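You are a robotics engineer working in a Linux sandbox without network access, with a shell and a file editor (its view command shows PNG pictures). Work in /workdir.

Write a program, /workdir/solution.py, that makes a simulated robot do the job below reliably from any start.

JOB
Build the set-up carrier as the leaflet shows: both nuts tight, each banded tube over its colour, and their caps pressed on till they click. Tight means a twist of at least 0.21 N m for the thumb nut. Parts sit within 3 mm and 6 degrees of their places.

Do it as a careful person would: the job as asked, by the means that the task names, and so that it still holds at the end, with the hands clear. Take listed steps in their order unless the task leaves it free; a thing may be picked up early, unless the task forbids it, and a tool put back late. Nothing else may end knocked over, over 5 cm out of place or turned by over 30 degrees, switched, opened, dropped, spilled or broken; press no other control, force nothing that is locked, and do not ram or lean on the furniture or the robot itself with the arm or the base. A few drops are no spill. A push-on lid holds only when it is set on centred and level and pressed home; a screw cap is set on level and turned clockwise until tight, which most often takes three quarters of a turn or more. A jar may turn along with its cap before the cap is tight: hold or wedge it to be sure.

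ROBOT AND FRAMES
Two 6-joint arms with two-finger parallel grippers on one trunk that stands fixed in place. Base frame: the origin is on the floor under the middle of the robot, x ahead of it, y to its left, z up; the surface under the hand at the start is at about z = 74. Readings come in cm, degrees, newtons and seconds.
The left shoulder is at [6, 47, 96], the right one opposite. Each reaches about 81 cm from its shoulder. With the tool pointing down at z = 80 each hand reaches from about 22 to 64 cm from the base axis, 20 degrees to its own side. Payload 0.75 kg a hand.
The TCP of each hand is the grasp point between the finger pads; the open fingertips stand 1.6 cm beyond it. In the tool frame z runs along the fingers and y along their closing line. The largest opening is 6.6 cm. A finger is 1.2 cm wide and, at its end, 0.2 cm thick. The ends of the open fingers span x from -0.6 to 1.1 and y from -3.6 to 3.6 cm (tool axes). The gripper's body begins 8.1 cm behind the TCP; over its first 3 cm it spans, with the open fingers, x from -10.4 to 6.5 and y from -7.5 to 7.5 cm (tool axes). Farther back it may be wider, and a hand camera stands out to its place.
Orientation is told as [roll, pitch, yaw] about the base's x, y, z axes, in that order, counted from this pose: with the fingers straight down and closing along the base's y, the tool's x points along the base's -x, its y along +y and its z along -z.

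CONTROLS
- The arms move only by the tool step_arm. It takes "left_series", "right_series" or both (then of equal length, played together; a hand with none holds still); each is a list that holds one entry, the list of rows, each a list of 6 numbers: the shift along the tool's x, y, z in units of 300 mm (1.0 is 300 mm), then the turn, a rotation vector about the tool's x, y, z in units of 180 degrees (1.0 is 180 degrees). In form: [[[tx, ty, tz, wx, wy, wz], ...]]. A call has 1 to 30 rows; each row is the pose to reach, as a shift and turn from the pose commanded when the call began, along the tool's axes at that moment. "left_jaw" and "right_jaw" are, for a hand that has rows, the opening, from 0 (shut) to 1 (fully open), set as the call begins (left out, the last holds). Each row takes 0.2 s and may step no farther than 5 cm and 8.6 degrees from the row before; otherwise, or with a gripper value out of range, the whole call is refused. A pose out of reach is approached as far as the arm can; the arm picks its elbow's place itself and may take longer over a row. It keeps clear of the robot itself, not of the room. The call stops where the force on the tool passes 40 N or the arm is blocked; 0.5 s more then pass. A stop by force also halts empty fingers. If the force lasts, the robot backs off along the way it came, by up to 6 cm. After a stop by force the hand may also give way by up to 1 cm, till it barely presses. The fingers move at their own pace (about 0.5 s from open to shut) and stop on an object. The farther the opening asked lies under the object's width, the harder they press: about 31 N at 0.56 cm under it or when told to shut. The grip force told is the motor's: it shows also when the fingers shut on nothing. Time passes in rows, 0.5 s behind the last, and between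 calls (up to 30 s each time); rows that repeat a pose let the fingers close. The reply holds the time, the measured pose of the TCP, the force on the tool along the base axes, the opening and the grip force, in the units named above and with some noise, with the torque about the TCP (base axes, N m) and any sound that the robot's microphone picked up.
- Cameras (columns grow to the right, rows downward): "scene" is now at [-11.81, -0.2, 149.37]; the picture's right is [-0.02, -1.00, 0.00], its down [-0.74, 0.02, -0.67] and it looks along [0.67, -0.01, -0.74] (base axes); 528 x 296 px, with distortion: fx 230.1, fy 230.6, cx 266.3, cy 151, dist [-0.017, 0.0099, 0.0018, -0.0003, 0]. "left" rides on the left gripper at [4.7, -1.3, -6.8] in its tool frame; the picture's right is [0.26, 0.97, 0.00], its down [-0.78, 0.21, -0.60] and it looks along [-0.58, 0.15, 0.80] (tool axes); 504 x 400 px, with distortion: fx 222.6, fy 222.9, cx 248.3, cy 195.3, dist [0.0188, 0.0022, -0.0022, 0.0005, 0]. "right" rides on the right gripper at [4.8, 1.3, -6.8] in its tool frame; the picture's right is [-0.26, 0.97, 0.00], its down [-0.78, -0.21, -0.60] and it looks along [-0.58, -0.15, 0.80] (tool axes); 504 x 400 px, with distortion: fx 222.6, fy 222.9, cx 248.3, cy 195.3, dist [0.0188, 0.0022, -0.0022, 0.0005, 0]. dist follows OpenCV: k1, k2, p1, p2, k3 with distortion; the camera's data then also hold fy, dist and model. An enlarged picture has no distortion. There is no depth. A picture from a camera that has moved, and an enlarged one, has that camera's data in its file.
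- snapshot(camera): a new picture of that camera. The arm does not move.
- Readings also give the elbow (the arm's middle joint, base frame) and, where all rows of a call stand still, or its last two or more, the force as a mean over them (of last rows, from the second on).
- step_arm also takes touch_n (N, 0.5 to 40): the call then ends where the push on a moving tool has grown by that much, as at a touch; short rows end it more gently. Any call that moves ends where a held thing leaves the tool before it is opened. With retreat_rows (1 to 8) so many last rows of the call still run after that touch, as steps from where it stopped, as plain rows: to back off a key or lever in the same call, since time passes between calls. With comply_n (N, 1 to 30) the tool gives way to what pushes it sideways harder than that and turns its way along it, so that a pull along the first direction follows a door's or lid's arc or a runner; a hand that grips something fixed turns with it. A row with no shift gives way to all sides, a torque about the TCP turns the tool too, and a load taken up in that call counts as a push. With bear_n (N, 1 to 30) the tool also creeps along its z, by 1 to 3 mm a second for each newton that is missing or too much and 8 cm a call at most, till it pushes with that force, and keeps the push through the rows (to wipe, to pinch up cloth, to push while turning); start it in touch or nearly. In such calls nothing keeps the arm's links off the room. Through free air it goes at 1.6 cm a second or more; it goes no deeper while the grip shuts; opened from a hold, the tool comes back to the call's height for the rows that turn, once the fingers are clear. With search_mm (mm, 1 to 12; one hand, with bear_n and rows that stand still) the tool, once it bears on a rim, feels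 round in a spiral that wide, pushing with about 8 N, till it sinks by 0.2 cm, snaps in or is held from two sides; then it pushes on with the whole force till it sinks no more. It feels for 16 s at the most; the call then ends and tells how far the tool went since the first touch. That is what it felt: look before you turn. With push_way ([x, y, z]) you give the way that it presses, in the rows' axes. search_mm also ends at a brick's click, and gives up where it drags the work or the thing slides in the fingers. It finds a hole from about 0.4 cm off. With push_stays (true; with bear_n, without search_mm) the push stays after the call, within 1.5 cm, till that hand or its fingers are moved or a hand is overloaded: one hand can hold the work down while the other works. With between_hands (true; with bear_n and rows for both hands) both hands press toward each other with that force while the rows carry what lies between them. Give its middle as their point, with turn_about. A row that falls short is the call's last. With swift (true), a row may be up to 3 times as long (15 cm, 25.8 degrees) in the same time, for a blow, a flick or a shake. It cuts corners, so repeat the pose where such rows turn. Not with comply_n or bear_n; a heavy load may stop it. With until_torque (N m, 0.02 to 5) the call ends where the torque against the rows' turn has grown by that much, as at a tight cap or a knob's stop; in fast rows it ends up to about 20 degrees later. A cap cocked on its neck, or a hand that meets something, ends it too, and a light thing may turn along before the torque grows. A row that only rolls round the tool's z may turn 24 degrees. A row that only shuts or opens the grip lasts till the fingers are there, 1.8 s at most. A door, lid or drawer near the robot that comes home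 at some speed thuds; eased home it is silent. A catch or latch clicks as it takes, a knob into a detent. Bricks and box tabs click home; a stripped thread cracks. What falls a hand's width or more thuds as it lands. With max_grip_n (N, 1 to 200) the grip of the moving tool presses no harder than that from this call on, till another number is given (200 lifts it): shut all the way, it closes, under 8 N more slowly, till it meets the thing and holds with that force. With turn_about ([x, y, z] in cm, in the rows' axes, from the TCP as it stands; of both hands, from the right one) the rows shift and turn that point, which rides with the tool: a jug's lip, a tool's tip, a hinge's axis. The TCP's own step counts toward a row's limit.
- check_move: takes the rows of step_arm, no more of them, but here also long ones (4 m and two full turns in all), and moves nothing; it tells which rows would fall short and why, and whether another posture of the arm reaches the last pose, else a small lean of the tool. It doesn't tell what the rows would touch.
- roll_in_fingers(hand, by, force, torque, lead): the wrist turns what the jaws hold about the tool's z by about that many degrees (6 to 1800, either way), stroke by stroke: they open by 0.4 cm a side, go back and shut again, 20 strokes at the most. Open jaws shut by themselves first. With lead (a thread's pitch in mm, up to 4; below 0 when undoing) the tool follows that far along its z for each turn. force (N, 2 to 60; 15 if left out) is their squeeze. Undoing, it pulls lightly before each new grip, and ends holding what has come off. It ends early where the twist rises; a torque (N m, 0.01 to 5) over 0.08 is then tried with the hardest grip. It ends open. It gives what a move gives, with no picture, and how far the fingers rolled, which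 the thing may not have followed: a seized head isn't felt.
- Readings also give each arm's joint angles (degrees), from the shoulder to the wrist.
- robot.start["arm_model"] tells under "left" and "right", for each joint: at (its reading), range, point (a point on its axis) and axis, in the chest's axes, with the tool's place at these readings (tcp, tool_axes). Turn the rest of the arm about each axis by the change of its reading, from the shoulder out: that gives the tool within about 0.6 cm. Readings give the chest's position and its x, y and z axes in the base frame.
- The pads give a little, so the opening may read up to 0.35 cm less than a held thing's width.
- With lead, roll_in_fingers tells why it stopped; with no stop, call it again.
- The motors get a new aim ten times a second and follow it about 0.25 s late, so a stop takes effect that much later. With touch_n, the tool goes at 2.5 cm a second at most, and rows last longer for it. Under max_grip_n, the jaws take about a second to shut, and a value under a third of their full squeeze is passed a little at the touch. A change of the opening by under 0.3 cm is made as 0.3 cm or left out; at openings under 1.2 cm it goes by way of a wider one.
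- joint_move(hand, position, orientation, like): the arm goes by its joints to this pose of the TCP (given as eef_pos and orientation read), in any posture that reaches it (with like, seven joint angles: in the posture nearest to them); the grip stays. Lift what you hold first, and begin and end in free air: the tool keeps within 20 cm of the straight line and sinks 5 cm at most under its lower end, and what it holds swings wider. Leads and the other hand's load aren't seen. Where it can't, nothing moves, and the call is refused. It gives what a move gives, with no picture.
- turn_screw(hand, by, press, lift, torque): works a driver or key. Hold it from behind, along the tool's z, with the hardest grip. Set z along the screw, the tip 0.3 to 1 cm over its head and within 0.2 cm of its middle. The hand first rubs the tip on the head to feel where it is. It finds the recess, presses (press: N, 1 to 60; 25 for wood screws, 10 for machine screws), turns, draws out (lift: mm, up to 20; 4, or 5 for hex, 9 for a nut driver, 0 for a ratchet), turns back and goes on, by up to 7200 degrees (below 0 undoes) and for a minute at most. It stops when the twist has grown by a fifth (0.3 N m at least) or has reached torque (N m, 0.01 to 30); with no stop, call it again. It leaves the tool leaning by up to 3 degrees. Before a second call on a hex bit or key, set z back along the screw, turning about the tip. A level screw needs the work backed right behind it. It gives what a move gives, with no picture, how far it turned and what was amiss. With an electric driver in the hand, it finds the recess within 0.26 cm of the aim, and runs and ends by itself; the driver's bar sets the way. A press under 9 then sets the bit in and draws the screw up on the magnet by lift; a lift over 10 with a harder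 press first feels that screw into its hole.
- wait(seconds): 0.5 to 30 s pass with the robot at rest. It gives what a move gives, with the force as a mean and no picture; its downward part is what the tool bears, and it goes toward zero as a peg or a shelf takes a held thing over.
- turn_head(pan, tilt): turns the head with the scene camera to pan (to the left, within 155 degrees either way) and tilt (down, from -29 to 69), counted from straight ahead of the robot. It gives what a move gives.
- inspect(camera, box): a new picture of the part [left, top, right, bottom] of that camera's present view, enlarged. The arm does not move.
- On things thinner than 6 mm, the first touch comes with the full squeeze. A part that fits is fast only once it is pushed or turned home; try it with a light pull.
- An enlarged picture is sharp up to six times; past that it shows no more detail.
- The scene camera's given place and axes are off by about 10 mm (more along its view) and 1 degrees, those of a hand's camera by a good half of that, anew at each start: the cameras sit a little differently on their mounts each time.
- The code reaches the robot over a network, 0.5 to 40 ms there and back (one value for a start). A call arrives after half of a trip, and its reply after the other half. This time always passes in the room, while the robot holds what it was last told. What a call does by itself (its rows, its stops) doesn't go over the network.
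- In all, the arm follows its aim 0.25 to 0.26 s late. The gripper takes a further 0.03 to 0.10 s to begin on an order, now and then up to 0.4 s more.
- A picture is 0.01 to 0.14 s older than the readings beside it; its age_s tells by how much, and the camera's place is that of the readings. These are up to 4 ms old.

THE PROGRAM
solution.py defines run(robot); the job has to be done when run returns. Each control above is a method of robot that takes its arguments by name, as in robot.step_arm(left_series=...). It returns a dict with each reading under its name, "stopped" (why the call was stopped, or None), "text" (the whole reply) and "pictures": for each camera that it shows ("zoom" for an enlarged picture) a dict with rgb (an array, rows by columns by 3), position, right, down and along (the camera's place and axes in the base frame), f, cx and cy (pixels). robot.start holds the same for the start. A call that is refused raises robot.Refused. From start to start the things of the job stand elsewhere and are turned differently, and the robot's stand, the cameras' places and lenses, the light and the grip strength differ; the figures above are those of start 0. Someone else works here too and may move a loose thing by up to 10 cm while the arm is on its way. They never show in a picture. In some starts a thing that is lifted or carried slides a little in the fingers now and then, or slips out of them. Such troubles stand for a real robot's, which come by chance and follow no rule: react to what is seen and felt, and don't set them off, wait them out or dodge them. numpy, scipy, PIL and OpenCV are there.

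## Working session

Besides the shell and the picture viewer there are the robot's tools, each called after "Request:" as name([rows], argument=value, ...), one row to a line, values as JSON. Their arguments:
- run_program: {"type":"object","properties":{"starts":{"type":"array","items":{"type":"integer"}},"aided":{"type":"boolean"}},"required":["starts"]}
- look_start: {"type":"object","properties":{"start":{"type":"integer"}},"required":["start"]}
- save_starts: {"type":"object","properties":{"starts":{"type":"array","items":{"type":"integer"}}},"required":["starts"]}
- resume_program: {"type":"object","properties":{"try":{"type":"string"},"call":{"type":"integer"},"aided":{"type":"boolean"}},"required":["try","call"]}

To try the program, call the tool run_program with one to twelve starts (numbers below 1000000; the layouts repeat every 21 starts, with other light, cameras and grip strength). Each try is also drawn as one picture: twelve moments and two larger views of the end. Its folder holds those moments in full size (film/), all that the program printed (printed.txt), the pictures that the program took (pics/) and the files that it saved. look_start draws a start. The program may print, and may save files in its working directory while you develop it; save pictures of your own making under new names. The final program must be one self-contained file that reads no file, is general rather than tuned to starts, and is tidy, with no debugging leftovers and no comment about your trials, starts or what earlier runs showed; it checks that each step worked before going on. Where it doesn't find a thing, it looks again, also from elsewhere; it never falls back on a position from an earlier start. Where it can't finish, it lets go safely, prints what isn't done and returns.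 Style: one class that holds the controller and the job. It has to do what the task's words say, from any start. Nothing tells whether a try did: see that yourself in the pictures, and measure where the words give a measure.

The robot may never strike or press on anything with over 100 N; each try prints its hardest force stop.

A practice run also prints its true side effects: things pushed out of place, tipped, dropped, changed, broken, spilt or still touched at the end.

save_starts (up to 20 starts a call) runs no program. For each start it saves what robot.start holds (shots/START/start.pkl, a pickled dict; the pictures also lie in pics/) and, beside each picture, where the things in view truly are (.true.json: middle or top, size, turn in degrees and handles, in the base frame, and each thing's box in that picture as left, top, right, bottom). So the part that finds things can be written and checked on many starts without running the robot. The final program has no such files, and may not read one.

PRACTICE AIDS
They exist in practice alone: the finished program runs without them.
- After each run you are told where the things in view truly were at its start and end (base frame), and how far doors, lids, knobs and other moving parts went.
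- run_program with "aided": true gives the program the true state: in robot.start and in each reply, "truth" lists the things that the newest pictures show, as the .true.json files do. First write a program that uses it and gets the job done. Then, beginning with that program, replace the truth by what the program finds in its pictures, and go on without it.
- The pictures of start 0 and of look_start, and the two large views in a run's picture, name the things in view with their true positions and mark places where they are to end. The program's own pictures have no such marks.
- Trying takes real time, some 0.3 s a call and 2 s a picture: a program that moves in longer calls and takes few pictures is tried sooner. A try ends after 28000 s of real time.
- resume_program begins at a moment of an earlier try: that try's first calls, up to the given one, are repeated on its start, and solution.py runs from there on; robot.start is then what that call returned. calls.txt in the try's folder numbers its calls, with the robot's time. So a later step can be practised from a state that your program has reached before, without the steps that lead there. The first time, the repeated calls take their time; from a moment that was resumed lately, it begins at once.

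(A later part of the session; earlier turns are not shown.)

```bash
cd /workdir && cat src/c_parts.py
```

```text
    # ---- Finding and measuring parts

    def support(self, x, y):
        """The height at which a loose part would stand."""
        floor = np.where((np.abs(x) < 3.6) & (np.abs(y) < 17.5), BED, ground(x, y))
        over = apply(inverse(self.plate.pose), np.stack([x, y, floor], -1))
        on_plate = (np.abs(over[..., :2]) < (2.8, 17)).all(-1) & (self.plate.place != "held")
        return np.where(on_plate, self.plate.pose[2, 3] + 0.6, floor)

    def screens(self, view, kind, but=None):
        """What can hide a part of this kind without having its colour."""
        alike = ("cup", "nut") if kind in ("cup", "nut") else (kind,)
        return self.fixed_solids()[1:] + view.fingers + [
            s for p in self.parts if p is not but and p.kind not in alike for s in part_solids(p.kind, p.pose)]

    @staticmethod
    def cover(view, points, solids, image):
        """For each row of points: the share of the visible ones that have the colour, and the share that is visible."""
        uv, seen = project(view, points)
        colour = pixels(image, uv) * seen
        likely = (colour.mean(1) > 0.15) | (len(points) == 1)
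        seen[likely] &= ~pierced(solids, points[likely].reshape(-1, 3), view.pose[:3, 3],
                                 inset=-0.15).reshape(-1, points.shape[1])
        return likely * (colour * seen).sum(1) / (seen.sum(1) + 0.12 * (~seen).sum(1)), seen.mean(1)

    def spot(self, view, kind, area, but=None):
        """The most likely centre of a part of this kind in an area, apart from the known parts, or None."""
        image = tint(view, kind).copy()
        for part in self.parts:
            if part is not but and part.kind in ("cup", "nut", "cap") and (part.kind == "cap") == (kind == "cap"):
                image[silhouette(view, part.kind, part.pose, 0.3)] *= 0.35 if kind == "cup" else 0
        x, y = np.mgrid[area[0]:area[1]:0.4, area[2]:area[3]:0.4].reshape(2, -1)
        centres = np.c_[x, y, self.support(x, y) + height(kind) / 2]
        score = self.cover(view, centres[:, None] + filling(kind), self.screens(view, kind, but), image)[0]
        best = (score > score.max() - 0.02) & (np.linalg.norm(centres - centres[score.argmax()], axis=1) < 2)
        return centres[best].mean(0) if score.max() > (0.6 if kind == "cup" else 0.4) else None

    def fit_part(self, part, views, start, guess, prior, spans=(10, 7, 5, 3, 2.5, 2.5), coarse=2):
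        """Lays a part's edges on the pictures; the first, coarse rounds go by its outline and colour."""
        kind, centre = part.kind, frame(apply(inverse(part.pose), middle(part)))
        pose, guess = start @ centre, guess @ centre
        others, solids = [], self.solids(part)
        for view in views:
            sight = view.pose[:3, 3] + np.outer(np.linspace(0, 1, 60), pose[:3, 3] - view.pose[:3, 3])
            near = 18 if kind == "plate" else 2.5 + height(kind) / 2
            others.append([s for s in solids if ((sight > s.low - near) & (sight < s.high + near)).all(1).any()]
                          + view.fingers)
        for i, span in enumerate(spans):
            own, matches = part_solids(kind, pose @ inverse(centre)), []
            for view, solids in zip(views, others):
                eye, layers = view.pose[:3, 3], None
                rows = part_edges(kind, pose @ inverse(centre), eye)
                rows = rows[~pierced(own[:2 if kind == "cup" else None] + solids, rows[:, :3], eye, inset=0.02)]
                if i < coarse and kind in ("cup", "nut", "cap"):
                    aside = 0.12 * unit(np.cross(rows[:, 3:6], rows[:, :3] - eye))
                    rows = rows[pierced(own, rows[:, :3] + aside, eye, True) != pierced(own, rows[:, :3] - aside, eye, True)]
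                    layers = 60 * cv2.GaussianBlur(tint(view, kind), (0, 0), 1)
                matches.append(match_edges(view, rows, span, pose[:3, 3], layers))
            fit = solve_edges(np.vstack(matches), prior, gap(guess, pose))
            pose = nudged(pose, fit.twist)
        fit.pose = pose @ inverse(centre)
        fit.spread = np.sqrt(np.diag(np.linalg.inv(fit.info + prior)))
        fit.score = (fit.share + self.overlap(part, views, fit.pose)) / 2 if kind in ("cup", "nut", "cap") else fit.share
        return fit

    def overlap(self, part, views, pose):
        """How well a pose explains the part's colour round it, from 0 to 1."""
        both = either = 0.0
        for view in views:
            inner = silhouette(view, part.kind, pose)
            v, u = np.nonzero(silhouette(view, part.kind, pose, 0.7))
            uv = np.c_[u, v][self.random.permutation(len(u))[:700]]
            rays = unit(np.c_[(uv - view.centre) / view.focal, np.ones(len(uv))])
            points = apply(view.pose, rays * (length(apply(pose, Z * height(part.kind) / 2) - view.pose[:3, 3]) - 1))
            alike = [s for p in self.parts if p is not part and p.kind != "plate" for s in part_solids(p.kind, p.pose)
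                     if (p.kind == "cap") == (part.kind == "cap")]
            uv = uv[~pierced(alike + view.fingers, points, view.pose[:3, 3], True, -0.1)
                    & ~pierced(self.screens(view, part.kind, part), points, view.pose[:3, 3])]
            colour, shape = pixels(tint(view, part.kind), uv), pixels(inner, uv)
            both, either = both + (colour * shape).sum(), either + np.maximum(colour, shape).sum()
        return both / (either + 5)

    def fit_loose(self, part, views):
        """The pose of a loose part near its last place: standing flat if that fits, else lying any way."""
        kind, half = part.kind, height(part.kind) / 2
        shifts = np.mgrid[-1.8:1.9:0.3, -1.8:1.9:0.3, -1.2:1.3:0.3].reshape(3, -1).T
        points = (middle(part) + shifts)[:, None] + filling(kind)[::2] @ part.pose[:3, :3].T
        score = np.mean([self.cover(view, points, self.screens(view, kind, part), tint(view, kind))[0]
                         for view in views], 0) - 0.03 * np.linalg.norm(shifts * (1, 1, 2), axis=1)
        centre = middle(part) + shifts[score > score.max() - 0.02].mean(0)

        def attempt(place, axis, prior):
            pose = frame(place - half * axis, upright(axis))
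            return self.fit_part(part, views, pose, pose, prior, (14, 10, 7, 5, 3, 2.5, 2.5), 3)

        eye, flats = views[-1].pose[:3, 3], []
        floors = set(self.support(*(centre[:2, None] + np.array([[-2, -2, 2, 2], [-2, 2, -2, 2]]))))
        for floor in floors:
            place = eye + (centre - eye) * (floor + half - eye[2]) / (centre[2] - eye[2])
            fit = attempt(place, Z, firmness(np.eye(3), (2, 2, 0.003), 0.03))
            if self.support(*fit.pose[:2, 3]) == floor:
                flats.append(fit)
        flat = max(flats, key=lambda f: f.score, default=Bag(score=0.0))
        flat.flat = True
        if flat.score > (0.75 if floors == {0.0} else 0.92):
            return flat
        outward = [-X, X, -Y, Y][int(np.argmin(np.abs(centre[[0, 0, 1, 1]] - BOARD)))]
        axes = [turn(Z * swing * DEG) @ (Z * np.cos(lean * DEG) + outward * np.sin(lean * DEG))
                for lean, swings in ((15, (0,)), (35, (0, 90, 180, 270)), (60, (-40, 0, 40)),
                                     (90, range(0, 360, 45)), (180, (0,))) for swing in swings]
        fits = [attempt(centre, axis, firmness(np.eye(3), (2, 2, 0.6), 30)) for axis in axes + [part.pose[:3, 2]]]
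        best = max(fits, key=lambda f: f.score - 0.0003 * tilt(f.pose))
        best.flat = False
        return flat if flat.score > best.score - (0.08 if tilt(best.pose) < 7 else 0.03) else best

    def place_by(self, part, views):
        """Updates a loose part's pose from pictures; tells whether they show it."""
        fit = self.fit_loose(part, views)
        if fit.score > 0.5:
            part.pose, part.flat = fit.pose, fit.flat
        return fit.score > 0.5

    def confirm(self, tube, views):
        """Measures how a tube leans in its holder or cup; tells whether it is there."""
        seat = frame(tube.pose[:3, 3])
        foot = np.eye(6)
        foot[:3, 3:] = np.cross(np.eye(3), -Z * height("tube") / 2).T
        fit = self.fit_part(tube, views, tube.pose, seat, foot.T @ firmness(np.eye(3), (0.1, 0.1, 0.02), 1.5) @ foot)
        self.fit = fit
        if fit.share > 0.4:
            tube.pose = frame(seat[:3, 3], upright(unit(apply(fit.pose, Z * height("tube")) - seat[:3, 3])))
        return fit.share > 0.4

    def forget(self, part):
        self.parts, part.place = [p for p in self.parts if p is not part], "lost"

    def loose(self, *kinds):
        return [part for part in self.parts if part.place == "loose" and part.kind in kinds]

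    def discover(self, view, area, kind):
        """Adds the lacking parts of a kind that a picture shows in an area."""
        while sum(p.kind == kind for p in self.parts) < len(STUDS if kind == "nut" else PINS):
            centre = self.spot(view, kind, area)
            if centre is None:
                break
            part = Bag(kind=kind, pose=frame(centre - Z * height(kind) / 2), place="loose", flat=True)
            self.place_by(part, [view])
            self.parts.append(part)

    def track(self, view, reach=28):
        """Follows the loose parts within reach of a camera that are no longer where they were."""
        for part in self.loose("cup", "nut", "cap"):
            was, kind = middle(part), part.kind
            if length(was - view.pose[:3, 3]) > reach:
                continue
            share, seen = self.cover(view, (was + filling(kind))[None], self.screens(view, kind), tint(view, kind))
            if seen[0] > 0.6 and share[0] < (0.45 if part.flat else 0.2):
                centre = self.spot(view, kind, np.repeat(was[:2], 2) + (-11, 11, -11, 11), part)
                if centre is None:
                    self.forget(part)
                else:
                    part.pose = frame(centre - Z * height(kind) / 2)
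                    self.place_by(part, [view])

    def survey(self):
        """Brings the loose cups, nuts and caps up to date with the head camera."""
        for arm in self.arms:
            self.park(arm)
        views = [(self.head_look(-26, 15, y0 - 2, y1 + 2), (-26, 15.5, y0, y1)) for y0, y1 in ((0, 39), (-39.5, 0.4))]
        for view, _ in views:
            self.track(view, np.inf)
        for kind in ("cup", "nut", "cap"):
            for view, area in views:
                self.discover(view, area, kind)

    def search(self, kind):
        """Looks for a loose part of a kind: with the head, then farther out with each hand's camera."""
        self.survey()
        for x, y, swing in ((6, 8, 0), (8, 28, 30), (-8, 36, 70), (-22, 30, -30), (-20, 6, -20)):
            for arm in self.arms[::-1 if kind == "cap" else 1]:
                if self.loose(kind):
                    return
                place = np.array([x - 4, y * arm.sign, 20.0])
                self.travel(arm, self.within_reach(arm, place, self.heading(arm, place) + swing * arm.sign, 5), 6.6)
                self.discover(self.look(arm), np.repeat([x, y * arm.sign], 2) + (-14, 14, -16, 16), kind)

    def match_colours(self):
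        """The tubes in the order of the pins, by their bands and the colours on the carrier."""
        view = self.head_look(-5, 9, -33, 13, 11)

        def colour(points):
            points = points[~pierced(self.solids(), points, view.pose[:3, 3])]
            rgb = np.median(pixels(view.rgb, project(view, points)[0]), axis=0) + 5 if len(points) else np.ones(3)
            return rgb / rgb.sum()

        label = np.vstack([line((-3.7, -1.7, z), (-3.7, 1.7, z), step=0.1)[:, :3] for z in (0.8, 1.05, 1.3)])
        band = np.vstack([ring(0, 0, z, 1.26)[:, :3] for z in (6.5, 7, 7.5)])
        labels = np.array([colour(label + Y * y) for y in PINS])
        bands = np.array([colour(apply(tube.pose, band)) for tube in self.tubes])
        self.colours = labels, bands
        return [self.tubes[i] for i in linear_sum_assignment(((labels[:, None] - bands) ** 2).sum(2))[1]]
```

```bash
cd /workdir && cat src/d_grasp.py
```

```text
    # ---- Planning how a part gets to its place

    def holds(self, arm, part, pose, rock=0, solids=None):
        """For each way to hold the part (lean, level): the cost and tool pose of the best that is free at a pose.
        With rock, the part may be tilted by that much, so that the tool leans less."""
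        spec, heading = HOLDS[part.kind], self.heading(arm, pose[:3, 3])
        radius, rest = SHAPES[part.kind].drums[0][0], upright(pose[:3, 2])
        ways = []
        for lean in LEANS:
            eased = np.clip(np.clip(lean, -20, 34), lean - rock, lean + rock)
            for swing in range(-165, 181, 15):
                axes = rest @ leaning(heading + swing, eased)
                axis = axes @ leaning(0, lean)[2]
                foot = pose[:3, 3] + Z * radius * abs(np.sin((lean - eased) * DEG))
                for rank, level in enumerate(spec.levels if axes[2, 2] < -0.5 else ()):
                    tool = frame(foot + level * axis - axes @ PAD, axes)
                    stretch = self.stretch(arm, tool)
                    if 22 < stretch < 59.6:
                        cost = (0.8 * rank + ramp(stretch, 56.5, 59.6) ** 2 + abs(swing) / 70 + abs(lean - eased) / 10
                                + 5 * (1 + axes[2, 2]) + 2 * abs(axes[2, 1]) + 2 * max(axes[2, 0], 0))
                        ways.append(Bag(key=(lean, level), tool=tool, cost=cost, pose=frame(foot, upright(axis))))
        best = {}
        if ways:
            room = self.clearance(arm, [w.tool for w in ways], spec.width + 1.1, solids or self.solids(part))
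            for way, least, crowding in zip(ways, room.min(1), np.exp(-np.maximum(room, 0) / 0.4).sum(1)):
                way.cost += 0.2 * crowding + 100 * (least < 0.1)
            for way in sorted(ways, key=lambda w: w.cost):
                if way.cost < 100 and way.key not in best and self.reaches(arm, way.tool):
                    best[way.key] = way
        return best

    @staticmethod
    def matched(arm, takes, leaves):
        """The cheapest transfer with the same hold at both ends, or None."""
        plans = [Bag(arm=arm, take=takes[key].tool, leave=way.tool, goal=way.pose, onto=None,
                     cost=takes[key].cost + way.cost) for key, way in leaves.items() if key in takes]
        return min(plans, key=lambda p: p.cost, default=None)

    def stations(self, part, arms):
        """Places within the reach of these arms where a part can be set down to be taken anew."""
        if part.kind == "tube":
            seats = [(0, y, TUBE_SEAT) for y in PINS] + [(x, y, 0) for x, y in HOLDERS]
            return [frame(seat) for seat in seats if all(length(t.pose[:3, 3] - seat) > 2.5 for t in self.tubes)]
        radius = SHAPES[part.kind].drums[0][0]
        x, y = np.mgrid[BOARD[0] + radius + 0.85:BOARD[1] - radius - 1:0.5, -30:31].reshape(2, -1)
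        points = np.c_[x, y, np.full_like(x, 1.4)]
        room = distance(self.solids(part)[1:], points) - radius
        far = np.max([np.linalg.norm((points - self.shoulder(arm))[:, :2], axis=1) for arm in arms], 0)
        cost = (np.maximum(far, 54) / 4 - 1.5 * np.minimum(room, 3) + 100 * (room < 0.8)
                + 0.03 * np.linalg.norm(points - part.pose[:3, 3], axis=1))
        places = []
        while cost.min() < 100 and len(places) < 3:
            places.append(frame(points[cost.argmin()] * (1, 1, 0)))
            cost[np.linalg.norm(points - points[cost.argmin()], axis=1) < 5] = 200
        return places

    def shut_in(self, part):
        """Whether what is built before a loose part's turn will keep the hands from it."""
        later = [("cup", (0, y, BED)) for y in PINS] + [("plate", PLATE_REST if part.kind == "cup" else Z * PLATE_SEAT)]
        later += [("tube", (0, y, TUBE_SEAT) if part.kind == "cap" else (*xy, 0)) for y, xy in zip(PINS, HOLDERS)]
        solids = self.fixed_solids() + [s for kind, place in later for s in part_solids(kind, frame(place))]
        pose = frame(middle(part) * (1, 1, 0))
        return len({lean for arm in self.arms for lean, _ in self.holds(arm, part, pose, solids=solids)}) < 2

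    def plan(self, part, goal):
        """The next transfer that brings a part nearer to its goal: straight there, or to a station."""
        takes = {arm.name: self.holds(arm, part, part.pose) for arm in self.arms}
        leaves = {arm.name: self.holds(arm, part, goal) for arm in self.arms}
        plans = []
        for arm in self.arms:
            direct = self.matched(arm, takes[arm.name], leaves[arm.name])
            if direct:
                direct.final = True
                plans.append(direct)
        least = min((way.cost for ways in leaves.values() for way in ways.values()), default=0)
        for first in self.arms:
            start = min((way.cost for way in takes[first.name].values()), default=None)
            for second in self.arms:
                if start is None or not leaves[second.name] or any(p.cost < start + least + 4.5 for p in plans):
                    continue
                for station in self.stations(part, (first, second)):
                    there = self.matched(first, takes[first.name], self.holds(first, part, station, HOLDS[part.kind].rock))
                    onward = there and self.matched(second, self.holds(second, part, station), leaves[second.name])
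                    if onward:
                        there.final, there.cost = False, there.cost + onward.cost + 3
                        plans.append(there)
                        if part.kind != "tube":
                            break
        return min(plans, key=lambda p: p.cost, default=None)

    # ---- Taking and leaving parts

    def vantage(self, arm, tool, back=7.0, opening=6.6):
        """A free pose from which the hand's camera looks at what the tool would grip."""
        ways = (unit(0.3 * Z - tool[:3, 2]), unit(1.5 * Z - tool[:3, 2]), Z)
        poses = [self.drawn_in(arm, shifted(tool, way * (back + more))) for more in (0, 2, 4, 7) for way in ways]
        free = self.clearance(arm, poses, opening, self.solids()).min(1) > 0.6
        return poses[free.argmax() if free.any() else -1]

    def side_views(self, arm, point):
        """Two pictures of a point, from its left and its right."""
        views = []
        for swing in (50, -50):
            axes = leaning(self.heading(arm, point) + swing, 12)
            self.travel(arm, self.vantage(arm, frame(point, axes)), 6.6)
            views.append(self.look(arm))
        return views

    def approach(self, part, goal):
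        """Brings a hand over a loose part and measures it. Gives the plan and the pictures, or None."""
        for _ in range(4):
            plan, was = self.plan(part, goal), middle(part)
            arm = plan.arm if plan else min(self.arms, key=lambda a: length(self.shoulder(a) - was))
            take = plan.take if plan else frame(was, leaning(self.heading(arm, was), 20))
            self.travel(arm, self.vantage(arm, take), 6.6)
            views = [self.look(arm)]
            self.track(views[0])
            if part.place == "lost":
                return None
            if length(middle(part) - was) > 2.5:
                continue
            if part.place != "loose":
                if not self.confirm(part, views):
                    self.forget(part)
                    return None
            elif not (self.place_by(part, views) and part.flat):
                views += self.side_views(arm, middle(part))
                if not self.place_by(part, views):
                    self.forget(part)
                    return None
            plan = self.plan(part, goal)
            if not plan:
                return None
            if plan.arm is arm:
                plan.views = views
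                return plan
        return None

    def take(self, part, plan):
        """Grips a part as planned and lifts it clear; tells whether the hand has it."""
        arm, spec = plan.arm, HOLDS[part.kind]
        up = unit(Z - plan.take[:3, 1] * plan.take[2, 1])
        top = max(solid.high[2] for solid in part_solids(part.kind, part.pose))
        rise = up * (top + 1.6 - apply(plan.take, PAD)[2]) / up[2]
        self.travel(arm, shifted(plan.take, rise), spec.width + 1.2)
        if part.place == "loose":
            view, was = self.look(arm), part.pose
            prior = firmness(np.eye(3), (0.3, 0.3, 0.003), 0.03) if part.flat else firmness(np.eye(3), 0.06, 2)
            fit = self.fit_part(part, [view], was, was, prior)
            if fit.score < 0.5 or length(gap(fit.pose, was)[:3]) > 0.7:
                self.track(view)
                return False
            part.pose, plan.take = fit.pose, shifted(plan.take, gap(fit.pose, was)[:3])
        self.settle(arm, shifted(plan.take, rise), PAD, 0.2, 0.6, 2, 3)
        self.glide(arm, shifted(plan.take, 0.15 * up), 0.8)
        self.settle(arm, plan.take, PAD, 0.12, 0.1, 2, 4)
        self.set_jaw(arm, 0, 5)
        if abs(arm.opening - spec.width + 0.1) > 0.55:
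            self.let_go(arm, spec.width + 1.2, rise)
            return False
        grip = inverse(self.tool(arm)) @ part.pose
        grip = frame(grip[:3, 3] * (1, 0, 1), upright(unit(grip[:3, 2] * (1, 0, 1))))
        depth = 2.2 if part.place == "holder" else 5.0 if part.kind == "tube" and part.place != "loose" else 0.0
        arm.held, arm.grip, part.place = part, grip, "held"
        self.check_grip(arm)
        self.glide(arm, shifted(self.tool(arm), Z * (depth + 2)), 0.8)
        return self.holding(arm)

    def holding(self, arm):
        """Whether the fingers still have the part; if not, it is given up as lost."""
        if arm.held and arm.opening < min(HOLDS[arm.held.kind].width - 1, 3):
            self.forget(arm.held)
            arm.held = None
        return arm.held is not None

    def check_grip(self, arm):
        """Measures how the part sits in the fingers; gives the picture if it shows the part there."""
        if not self.holding(arm):
            return None
        part, view = arm.held, self.look(arm)
        guess, axes = view.tool @ arm.grip, view.tool[:3, :3]
        fit = self.fit_part(part, [view], guess, guess, firmness(axes, (0.15, 0.05, 0.15), (1, 3, 1)))
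        if fit.score < 0.68 or length(gap(fit.pose, guess)[:3]) > 0.2:
            pad = view.tool @ frame(PAD)
            slides = (0, 0.7, 1.4, 2.1, 2.8) if part.kind == "tube" else (-0.3, 0, 0.4, 0.8)
            starts = [shifted(pad @ frame(axes=turn(Y * swing * DEG)) @ inverse(pad) @ guess, -Z * slide)
                      for slide in slides for swing in ((0, 5, -5) if part.kind in ("tube", "plate") else (0, 15, -15))]
            fits = [self.fit_part(part, [view], s, s, firmness(axes, (0.4, 0.05, 0.4), (2, 10, 2))) for s in starts]
            fit = max([fit] + fits, key=lambda f: f.score + 0.06 * (f is fit))
        arm.fit = fit
        if fit.score < 0.45:
            return None
        part.pose, arm.grip = fit.pose, inverse(view.tool) @ fit.pose
        return view

    @staticmethod
    def tool_for(plan, rise=0.0, offset=np.zeros(6)):
        """The tool's pose that brings the held part over its goal; a round part may turn about its axis."""
        grip, like, goal = plan.arm.grip, plan.leave[:3, :3], shifted(nudged(plan.goal, offset), Z * rise)
        if plan.arm.held.kind == "plate":
            return goal @ inverse(grip)
        axes = upright(goal[:3, 2]) @ upright(like @ grip[:3, 2]).T @ like
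        return frame(goal[:3, 3] - axes @ grip[:3, 3], axes)

    def align(self, plan, rise, angle=1.0):
        """Carries the held part to just over its goal and lines it up; tells whether it is there."""
        arm, miss = plan.arm, None
        self.travel(arm, self.tool_for(plan, rise + 1.2))
        for _ in range(4):
            view = self.check_grip(arm)
            if not view:
                return False
            if plan.onto and self.confirm(plan.onto, [view]):
                plan.goal = plan.onto.pose @ frame(Z * (CAP_SEAT - TUBE_SEAT))
            if miss is not None and length(gap(plan.goal, arm.held.pose)[:3] - miss) < 0.12:
                break
            self.settle(arm, self.tool_for(plan, rise), arm.grip[:3, 3], 0.12, 0.25, angle, 5)
            if self.holding(arm):
                miss = gap(plan.goal, arm.held.pose)[:3]
        return self.holding(arm)

    def lower(self, plan, stop=0.0, patience=6):
        """Feels the held part down to its goal; where it catches, lifts it a little and tries again.
        Tells how far over the goal it has stopped."""
        arm, offset, stuck, steps = plan.arm, np.zeros(6), 0, 0
        lowest = above = arm.held.pose[2, 3] - plan.goal[2, 3]
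        while stuck < patience and above > stop + (0.3 if stuck else 0.15):
            aside = 0.1 * (stuck > 2) * np.r_[unit(self.random.randn(2)), 0, 0, 0, 0]
            aim = max(above - (0.6 if steps < 3 else 1.0), stop - 0.1) - 0.04 * stuck
            for rise in ([above + 0.3, aim] if stuck else [aim]):
                self.glide(arm, self.tool_for(plan, rise, offset + aside), 0.5, free=False)
                if not self.holding(arm):
                    return above
            miss = gap(plan.goal, arm.held.pose) + aside
            offset[:2] = np.clip(offset[:2] + 0.4 * miss[:2], -0.6, 0.6)
            offset[5] = np.clip(offset[5] + 0.4 * miss[5], -DEG, DEG) * (arm.held.kind == "plate")
            above = -miss[2]
            stuck, lowest, steps = (0, above, steps + 1) if above < lowest - 0.2 else (stuck + 1, lowest, steps)
        return above

    def insert(self, plan, rise, stop=0.0, angle=1.0):
        """Brings the held part from a rise over its goal down to a stop; tells whether it has got there."""
        arm = plan.arm
        for _ in range(4):
            if self.holding(arm) and self.align(plan, rise, angle) and self.lower(plan, stop) < stop + 0.4:
                if self.check_grip(arm) and arm.held.pose[2, 3] - plan.goal[2, 3] < stop + 0.45:
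                    return True
        return False

    def let_go(self, arm, opening, away):
        self.set_jaw(arm, opening)
        if arm.held:
            arm.held.place, arm.held.flat, arm.held = "loose", False, None
        self.glide(arm, shifted(self.tool(arm), away), 0.8)

    def seated(self, arm, part, goal, proud=0.0):
        """Looks whether a part that has been let go sits at its goal."""
        self.travel(arm, self.vantage(arm, self.tool(arm), 3), 6.6)
        view = self.look(arm)
        fit = max((self.fit_part(part, [view], start, start, firmness(np.eye(3), (0.3, 0.3, 0.15), 3))
                   for start in (shifted(goal, Z * z) for z in {0, proud})), key=lambda f: f.score)
        miss = gap(fit.pose, goal)
        part.pose, arm.fit = fit.pose, fit
        if fit.share > 0.5 and length(miss[:2]) < 0.3 and -0.3 < miss[2] < proud + 0.3 and tilt(fit.pose) < 5:
            self.forget(part)
            part.place, part.pose = "set", shifted(goal, miss[:3] * (0, 0, proud > 0))
            self.parts.append(part)
        return part.place == "set"
```

```bash
cd /workdir && cat src/e_job.py src/z_dev.py src/x9.py; cat mk.sh ed.py
```

```text
    # ---- The job

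    def choose(self, kind, goal):
        """The loose part of a kind that is easiest to bring to the goal."""
        if not self.loose(kind):
            self.search(kind)
        parts = self.loose(kind)
        if not parts:
            raise RuntimeError(f"no further {kind} is to be found")
        nearest = min(parts, key=lambda p: length((middle(p) - goal[:3, 3])[:2]))
        if length((middle(nearest) - goal[:3, 3])[:2]) < 4.5:
            return nearest
        return min(parts, key=lambda p: getattr(self.plan(p, goal), "cost", 99) - 20 * self.shut_in(p))

    def set_down(self, plan):
        arm, part = plan.arm, plan.arm.held
        if self.align(plan, 0.6, 2):
            self.lower(plan, patience=2)
        self.let_go(arm, HOLDS[part.kind].width + 1.4, Z * 3)
        part.pose = frame(plan.goal[:3, 3] * (1, 1, 0))

    def bring(self, kind, goal, fit_in):
        for _ in range(12):
            part = self.choose(kind, goal)
            plan = self.approach(part, goal)
            origin = part.pose
            if plan and self.take(part, plan):
                if not plan.final:
                    self.set_down(plan)
                elif fit_in(plan):
                    return part
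                elif plan.arm.held:
                    self.set_down(Bag(arm=plan.arm, leave=plan.take, goal=origin, onto=None))
            if part.place == "lost":
                self.survey()
        raise RuntimeError(f"a {kind} does not go into its place")

    def fit_cup(self, plan):
        arm, cup = plan.arm, plan.arm.held
        if not self.insert(plan, 1.15) and arm.held:
            return False
        self.let_go(arm, 5.0, Z * 3)
        return self.seated(arm, cup, plan.goal)

    def place_cup(self, y):
        self.bring("cup", frame((0, y, BED)), self.fit_cup)

    def plate_plan(self, goal):
        """How to carry the plate: across its width, near its middle, as low over the cups as the hand can go."""
        plans, solids = [], self.solids(self.plate)
        drops = np.arange(0, 2.3, 0.25)
        for arm in self.arms:
            for off in (0, 1, 2, 3, -1.5):
                for lean in range(0, 40, 3):
                    axes = leaning(-90 * arm.sign, lean)
                    hold = frame((0, off * arm.sign, 0.3) - axes @ (0.3, 0, 0.6), axes)
                    take, leave = self.plate.pose @ hold, goal @ hold
                    if not all(self.reaches(arm, shifted(p, Z * z), 59.9) for p in (take, leave) for z in (0, 6)):
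                        continue
                    free = self.clearance(arm, [take] + [shifted(leave, Z * z) for z in drops], 6.6, solids).min(1) > 0.05
                    if free[0] and free[-1]:
                        drop = drops[free[1:].argmax()]
                        cost = 0.5 * abs(off) + 2 * drop + lean / 30 + ramp(self.stretch(arm, leave), 56.5, 59.6) ** 2
                        plans.append(Bag(arm=arm, take=take, leave=leave, goal=goal, onto=None, drop=drop, cost=cost))
        return min(plans, key=lambda p: p.cost, default=None)

    def place_plate(self):
        plate, goal = self.plate, frame(Z * PLATE_SEAT)
        for _ in range(1):
            plan = self.plate_plan(goal)
            if not plan:
                break
            arm = plan.arm
            self.travel(arm, shifted(plan.take, Z * 2.2), 6.6)
            self.look(arm)
            self.settle(arm, shifted(plan.take, Z * 1.8), PAD, 0.12, 0.4, 1, 4)
            self.glide(arm, plan.take, 0.6)
            self.settle(arm, plan.take, PAD, 0.12, 0.15, 1, 4)
            self.set_jaw(arm, 0, 5)
            arm.held, arm.grip, plate.place = plate, inverse(self.tool(arm)) @ plate.pose, "held"
            self.check_grip(arm)
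            self.glide(arm, shifted(self.tool(arm), Z * 2), 0.6)
            self.check_grip(arm)
            self.insert(plan, 5.15, plan.drop, 0.6)
            self.let_go(arm, 6.6, Z * 5.5)
            if self.seated(arm, plate, goal):
                return
        raise RuntimeError("the keeper plate does not go into its place")

    def fit_nut(self, plan):
        arm, nut = plan.arm, plan.arm.held
        if not self.insert(plan, 2.25, 0.75) and arm.held:
            return False
        self.let_go(arm, 3.9, Z * 2)
        return self.seated(arm, nut, plan.goal, 0.75)

    def stroke_plan(self, nut, goal):
        """The arm and the tool's poses for the longest free clockwise stroke round a nut on its stud."""
        solids, plans = self.solids(nut), []
        for arm in self.arms:
            yaws = self.heading(arm, goal[:3, 3]) + np.arange(165, -166, -7.5)
            for lean in (0, 6, 12, 18, 23, 29, 34, 39):
                poses = [frame(goal[:3, 3] + Z * 1.1 - axes @ PAD, axes) for axes in (leaning(y, lean) for y in yaws)]
                room, first = self.clearance(arm, poses, 3.9, solids).min(1), 0
                for last, pose in enumerate(poses, 1):
                    first = max(first, last - 25) if room[last - 1] > 0.08 and self.reaches(arm, pose, 59.8) else last
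                    if last - first > 3:
                        worth = 12 * np.log(last - first - 1) - lean / 3 + 10 * min(room[first:last].min(), 0.45)
                        plans.append((worth, arm, poses[first:last]))
        if not plans:
            raise RuntimeError("no hand can turn the nut")
        return max(plans, key=lambda p: p[0])[1:]

    def stroke(self, arm, poses, torque):
        """Grips the nut, turns it through the poses or up to a torque, and goes back open.
        Tells how far the nut was turned and whether the torque was reached."""
        self.settle(arm, poses[0], PAD, 0.17, 0.2, 2, 4)
        self.set_jaw(arm, 0)
        if not 2.4 < arm.opening < 3.2:
            self.set_jaw(arm, 3.9)
            return 0.0, False
        self.follow(arm, [self.joints(arm, p) for p in poses[1:]], free=False, spin=7.8, until_torque=torque)
        reached = "torque" in (self.reading["stopped"] or "")
        last = int(np.argmin([length(gap(p, self.tool(arm))[3:]) for p in poses]))
        self.set_jaw(arm, 3.9, 3)
        self.follow(arm, [self.joints(arm, shifted(p, Z * 0.1)) for p in poses[last::-1]], spin=7.8)
        return 7.5 * last, reached

    def tighten(self, nut, goal):
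        """Runs a nut down stroke by stroke till it is seen to be down and has twice withstood the torque."""
        arm, poses = self.stroke_plan(nut, goal)
        above, firm, unseen, turned = nut.pose[2, 3] - goal[2, 3], 0, np.inf, 0.0
        self.travel(arm, shifted(poses[0], Z * (above + 1.5)), 3.9)
        while turned < 4000:
            if unseen > 450 or firm:
                start = shifted(goal, Z * above)
                fit = self.fit_part(nut, [self.look(arm)], start, start, firmness(np.eye(3), (0.02, 0.02, 1), 1))
                if fit.score > 0.5:
                    above, unseen = max(fit.pose[2, 3] - goal[2, 3], 0), 0
                    nut.pose = shifted(goal, Z * above)
                if firm >= 2 and above < 0.2:
                    self.glide(arm, shifted(self.tool(arm), Z * 4))
                    return
            angle, reached = self.stroke(arm, [shifted(p, Z * (above - 0.08)) for p in poses], 0.3)
            above, firm = max(above - NUT_PITCH * angle / 360, 0), (firm + 1) * reached
            unseen, turned = unseen + max(angle, 30), turned + max(angle, 30)
        raise RuntimeError("a nut does not come tight")

    def place_nut(self, y):
        goal = frame((0, y, NUT_SEAT))
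        self.tighten(self.bring("nut", goal, self.fit_nut), goal)

    def place_tube(self, y):
        tube, goal = self.tubes[PINS.index(y)], frame((0, y, TUBE_SEAT))
        for _ in range(6):
            plan = self.approach(tube, goal)
            if plan and self.take(tube, plan):
                if not self.insert(plan, 5.2 if plan.goal[2, 3] else 2.7, angle=0.8) and plan.arm.held:
                    break
                self.let_go(plan.arm, 3.9, Z * 5.5)
                if self.seated(plan.arm, tube, plan.goal) and plan.final:
                    return
            if tube.place in ("lost", "loose"):
                break
        raise RuntimeError("a tube does not go into its cup")

    def fit_cap(self, plan):
        arm, cap = plan.arm, plan.arm.held
        plan.onto = min(self.tubes, key=lambda tube: length(gap(tube.pose, plan.goal)[:2]))
        self.clicked = False
        if not self.insert(plan, 1.5, 0.12) and arm.held and not self.clicked:
            return False
        if arm.held and not self.clicked:
            self.press(arm, arm.grip[:3, 3])
        self.let_go(arm, 3.9, Z * 3)
        return self.seated(arm, cap, plan.goal)

    def place_cap(self, y):
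        self.bring("cap", frame((0, y, CAP_SEAT)), self.fit_cap)
        if not self.clicked:
            raise RuntimeError("a cap does not click")

    def make_way(self):
        """Sets the nuts and caps that would be shut in later down where they stay within reach."""
        self.survey()
        for part in self.loose("nut", "cap"):
            arms = [arm for arm in self.arms if self.shut_in(part) and self.holds(arm, part, part.pose)]
            for station in self.stations(part, arms[-1:])[:1] if arms else ():
                plan = self.approach(part, station)
                if plan and self.take(part, plan):
                    self.set_down(plan)

    def prepare(self):
        self.find_board()
        self.tubes = self.match_colours()
        for arm in self.arms[::-1]:
            self.calibrate(arm)
        self.make_way()

    def steps(self):
        steps = [("finding the kit", self.prepare)]
        steps += [(f"cup {i + 1}", partial(self.place_cup, y)) for i, y in enumerate(PINS)][::-1]
        steps += [("keeper plate", self.place_plate)]
        steps += [(f"nut {i + 1}", partial(self.place_nut, y)) for i, y in enumerate(STUDS)]
        steps += [("making way", self.make_way)]
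        steps += [(f"tube {i + 1}", partial(self.place_tube, y)) for i, y in enumerate(PINS)]
        return steps + [(f"cap {i + 1}", partial(self.place_cap, y)) for i, y in enumerate(PINS)]

import pickle, time, traceback
np.set_printoptions(suppress=True, linewidth=220, precision=2)
_f = open('out.txt', 'w'); LOG = open('log.pks', 'wb')
def P(*a): print(*[round(float(x), 2) if isinstance(x, (float, np.floating)) else x for x in a], file=_f, flush=True)
def dots(im, view, rows, col, sc):
    uv, ok = project(view, rows[:, :3])
    for u in uv[ok]: cv2.circle(im, tuple(np.round(((u + .5) * sc - .5) * 8).astype(int)), 6, col, -1, cv2.LINE_AA, 3)
def desc(pose): return f"{pose[:3,3].round(2)} ax{(pose[:2,2]/DEG).round(1)} t{tilt(pose):.0f}"
class Dev(CarrierBuilder):
    n = 0; log = []; t0 = time.time()
    def call(s, control, **k):
        r = super().call(control, **k); s.n += 1
        s.log.append((control, k, r)); LOG.write(pickle.dumps((s.n, control, k, r))); LOG.flush()
        if r.get('truth'): s.truth = r['truth']
        if 'left_eef_pos' in r:
            ex = [l for l in r['text'].split('\n') if not l.startswith(('left_', 'right_', 'chest', 'head pan', 't:', 'left joints allow', 'right joints allow', 'stops so far'))]
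            if ex or r['stopped']: P('   #', s.n, control, r['stopped'], '|', ' | '.join(l for l in ex if l != r['stopped']))
        return r
    def dump(s, view, tag, extra=(), marks=True):
        sc = 1.5; im = cv2.resize(np.clip(view.rgb, 0, 255).astype(np.uint8), None, fx=sc, fy=sc, interpolation=cv2.INTER_CUBIC); eye = view.pose[:3, 3]
        if marks: dots(im, view, s.landmarks(view, eye)[::2], (255, 0, 255), sc)
        for kind, pose in extra:
            rows = part_edges(kind, pose, eye); dots(im, view, rows[~pierced(part_solids(kind, pose) + view.fingers, rows[:, :3], eye)], (0, 255, 255), sc)
        cv2.imwrite(f'o{getattr(view,"n",s.n):04d}_{tag}.jpg', im[..., ::-1])
    def snap(s, arm):
        v = super().snap(arm); v.n = s.n; return v
    def look(s, arm, view=None, tries=1):
        st = arm.state.copy(); v = super().look(arm, view, tries); g = gap(v.tool, s.tool(arm, v.q, st))
        if v.fit.share < 0.45 or length(g[:3]) > 0.25: P('  look', v.n, arm.name[0], f'{v.fit.share:.2f}/{v.fit.sought:.0f}', v.tool[:3, 3].round(1), 'd', g[:3], g[3:] / DEG)
        s.lastview = v
        if v.fit.share < 0.45: s.dump(v, 'look')
        return v
    def head_look(s, *a, **k):
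        v = super().head_look(*a, **k); v.n = s.n; P('  head', s.n, v.fit.share); s.dump(v, 'head'); return v
    def fit_loose(s, part, views):
        f = super().fit_loose(part, views); P('  loose', part.kind, len(views), desc(f.pose), 'flat' if f.flat else 'TILTED', f.score, f.share, s.true(part.kind, f.pose))
        for v in views: s.dump(v, f'{part.kind}{len(s.parts)}', [(part.kind, f.pose)], False)
        return f
    def check_grip(s, arm):
        part = arm.held; g0 = arm.grip; r = super().check_grip(arm)
        if arm.held:
            g = gap(arm.grip, g0); P('  grip', s.n, bool(r), arm.fit.score, arm.fit.share, 'o', arm.opening, 'in', arm.grip[:3, 3], 'd', g[:3], (arm.grip[:3, 2] - g0[:3, 2]) / DEG, 'sp', arm.fit.spread[:3], desc(part.pose), s.true(part.kind, part.pose)); s.dump(s.lastview, 'grip', [(part.kind, part.pose)])
        else: P('  grip LOST', s.n, arm.opening)
        return r
    def plan(s, part, goal):
        t = time.process_time(); p = super().plan(part, goal)
        def yl(T): return f"yaw{np.arctan2(-T[0,1],T[1,1])/DEG:.0f} lean{np.arcsin(-T[2,0])/DEG:.0f} roll{np.arcsin(T[2,1])/DEG:.0f} z{apply(T,PAD)[2]:.2f} st{s.stretch(p.arm,T):.1f}"
        P(' plan', part.kind, desc(part.pose), '->', *((p.arm.name, yl(p.take), '|', yl(p.leave), p.goal[:3, 3], p.final, p.cost) if p else (None,)), time.process_time() - t)
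        return p
    def lower(s, plan, *a, **k):
        s.trace = []; r = super().lower(plan, *a, **k); P('  lower', ' '.join('(%.2f %.2f %.2f|%.0f)' % (*(p[:3, 3] - plan.goal[:3, 3]), f) for p, f in s.trace)); s.show(plan.arm, '   end'); return r
    trace = []
    def glide(s, arm, *a, **k):
        r = super().glide(arm, *a, **k)
        if arm.held: s.trace.append((arm.held.pose, arm.force[2]))
        return r
    def seated(s, arm, part, goal, *a, **k):
        r = super().seated(arm, part, goal, *a, **k); f = arm.fit; P(' SEATED', s.n, part.kind, r, desc(f.pose), f.score, f.share, s.true(part.kind, f.pose)); s.dump(s.lastview, 'seated', [(part.kind, f.pose)]); return r
    def confirm(s, tube, views):
        r = super().confirm(tube, views); P('  confirm', s.n, r, s.fit.share, desc(s.fit.pose), 'top', apply(tube.pose, Z * 11), s.true('tube', s.fit.pose)); s.dump(views[-1], 'tube', [('tube', s.fit.pose)]); return r
    pressing = None
    def press(s, arm, point, *a, **k):
        s.pressing = (point, apply(s.tool(arm), point), []); r = super().press(arm, point, *a, **k); P('  press', s.n, r, ' '.join(s.pressing[2])); s.pressing = None; return r
    def play(s, arm, *a, **k):
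        r = super().play(arm, *a, **k)
        if s.pressing: s.pressing[2].append('(%.2f %.2f %.2f|%.0f)' % (*(apply(s.tool(arm), s.pressing[0]) - s.pressing[1]), arm.force[2]))
        return r
    def stroke(s, arm, poses, torque):
        n = len(s.log); r = super().stroke(arm, poses, torque); t = [l[2] for l in s.log[n:] if 'until_torque' in l[1]]
        P('  stroke', s.n, len(s.log) - n, r, apply(poses[0], PAD)[2] - 4.27, *([t[0][arm.name + k] for k in ('_wrist_torque', '_wrist_force', '_opening')] if t else ())); return r
    def stroke_plan(s, nut, goal):
        a, p = super().stroke_plan(nut, goal); P(' strokes', a.name, len(p), 180 - tilt(p[0]), [round(np.arctan2(-T[0,1],T[1,1])/DEG) for T in (p[0], p[-1])]); return a, p
    def save(s, **extra):
        pickle.dump(({k: v for k, v in s.__dict__.items() if k not in ('robot', 'lastview')}, extra), open(f'state{s.n}.pkl', 'wb')); P('SAVED', s.n)
    def true(s, kind, pose):
        T = getattr(s, 'truth', None)
        if not T: return ''
        if not hasattr(s, 'org'):
            s.org = np.r_[np.round((s.board[:2, 3] - 4) / 5) * 5 + 4, 74.9]
        m = middle(Bag(kind=kind, pose=pose)); c = [t for t in T if t['name'].endswith(kind)]
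        if not c: return ''
        t = min(c, key=lambda t: length(t['centre'] - s.org - m)); return f"ERR {m - (t['centre'] - s.org)} true t{t['tilt']}"
    def settle(s, arm, pose, point=(0, 0, 1), *a, **k):
        n = s.n; m0 = apply(s.tool(arm), point) - apply(pose, point); r = super().settle(arm, pose, point, *a, **k)
        if not r or s.n - n > 4: P('  settle', s.n, r, s.n - n, m0, '->', apply(s.tool(arm), point) - apply(pose, point), gap(s.tool(arm), pose)[3:] / DEG)
        return r
    def show(s, arm, tag=''):
        P(tag, s.n, 't', s.reading['t'], s.tool(arm)[:3, 3], 'F', arm.force, s.reading[arm.name + '_wrist_torque'], 'o', arm.opening, s.reading[arm.name + '_grasp_force'], desc(arm.held.pose) if arm.held else '')
def run(robot):
    if 'RESUME' in globals():
        d = Dev.__new__(Dev); st, extra = min((pickle.load(open('/workdir/runs/' + r, 'rb')) for r in RESUME), key=lambda x: abs(x[0]['reading']['t'] - robot.start.get('t', 0)) if 't' in robot.start else min(length(np.array(x[0]['reading'][c + '_eef_pos']) - p['position']) + 0 for c, p in robot.start['pictures'].items()) % 8.2); d.__dict__.update(st); d.robot = robot; d.extra = extra
    else: d = Dev(robot)
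    try: main(d)
    except Exception: P(traceback.format_exc()); print(traceback.format_exc()[-400:])
    finally:
        P('real', time.time() - d.t0, 'cpu', time.process_time(), 'calls', d.n)
        LOG.write(pickle.dumps((0, 'start', {}, robot.start))); LOG.flush()
def main(d):
    if not hasattr(d,'done'): d.done=[]
    try:
        for name,step in d.steps():
            if name in d.done: continue
            P('=====',name,d.n,d.reading['t']); step(); d.done.append(name); d.save()
            if name=='finding the kit': P(*d.colours,[t.pose[:2,3] for t in d.tubes],[(p.kind,desc(p.pose)) for p in d.parts[5:]])
        print('ALL DONE')
    except RuntimeError as e: print('FAILED',name,e); P('FAILED',name,e)
    for a in d.arms: d.park(a)
    d.head_look(-26,15,-38,38,14)
    P('END',[(t['name'].split()[-1],t['centre'],t['tilt']) for t in getattr(d,'truth',[])])
cd /workdir/src; if [ -n "$1" ]; then cat [a-h]_*.py z_dev.py $1.py > ../solution.py; else cat [a-h]_*.py > ../solution.py; fi; python3 -m py_compile ../solution.py
def sub(f,a,b,n=1):
    s=open(f).read(); assert s.count(a)>=1,(f,a); open(f,'w').write(s.replace(a,b) if n==0 else s.replace(a,b,n))
def method(f,name,new):
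    import re
    s=open(f).read(); m=re.search(r'(    @staticmethod\n)?    def '+name+r'\(.*?(?=\n\n    (def |@|# ----)|\Z)',s,re.S); assert m,(f,name)
    t=s[:m.start()]+new.strip('\n')+s[m.end():]
    open(f,'w').write(t if t.endswith('\n') else t+'\n')
A,B,C,D,E=['/workdir/src/'+n+'.py' for n in ('a_head','b_core','c_parts','d_grasp','e_job')]; ZD='/workdir/src/z_dev.py'
```

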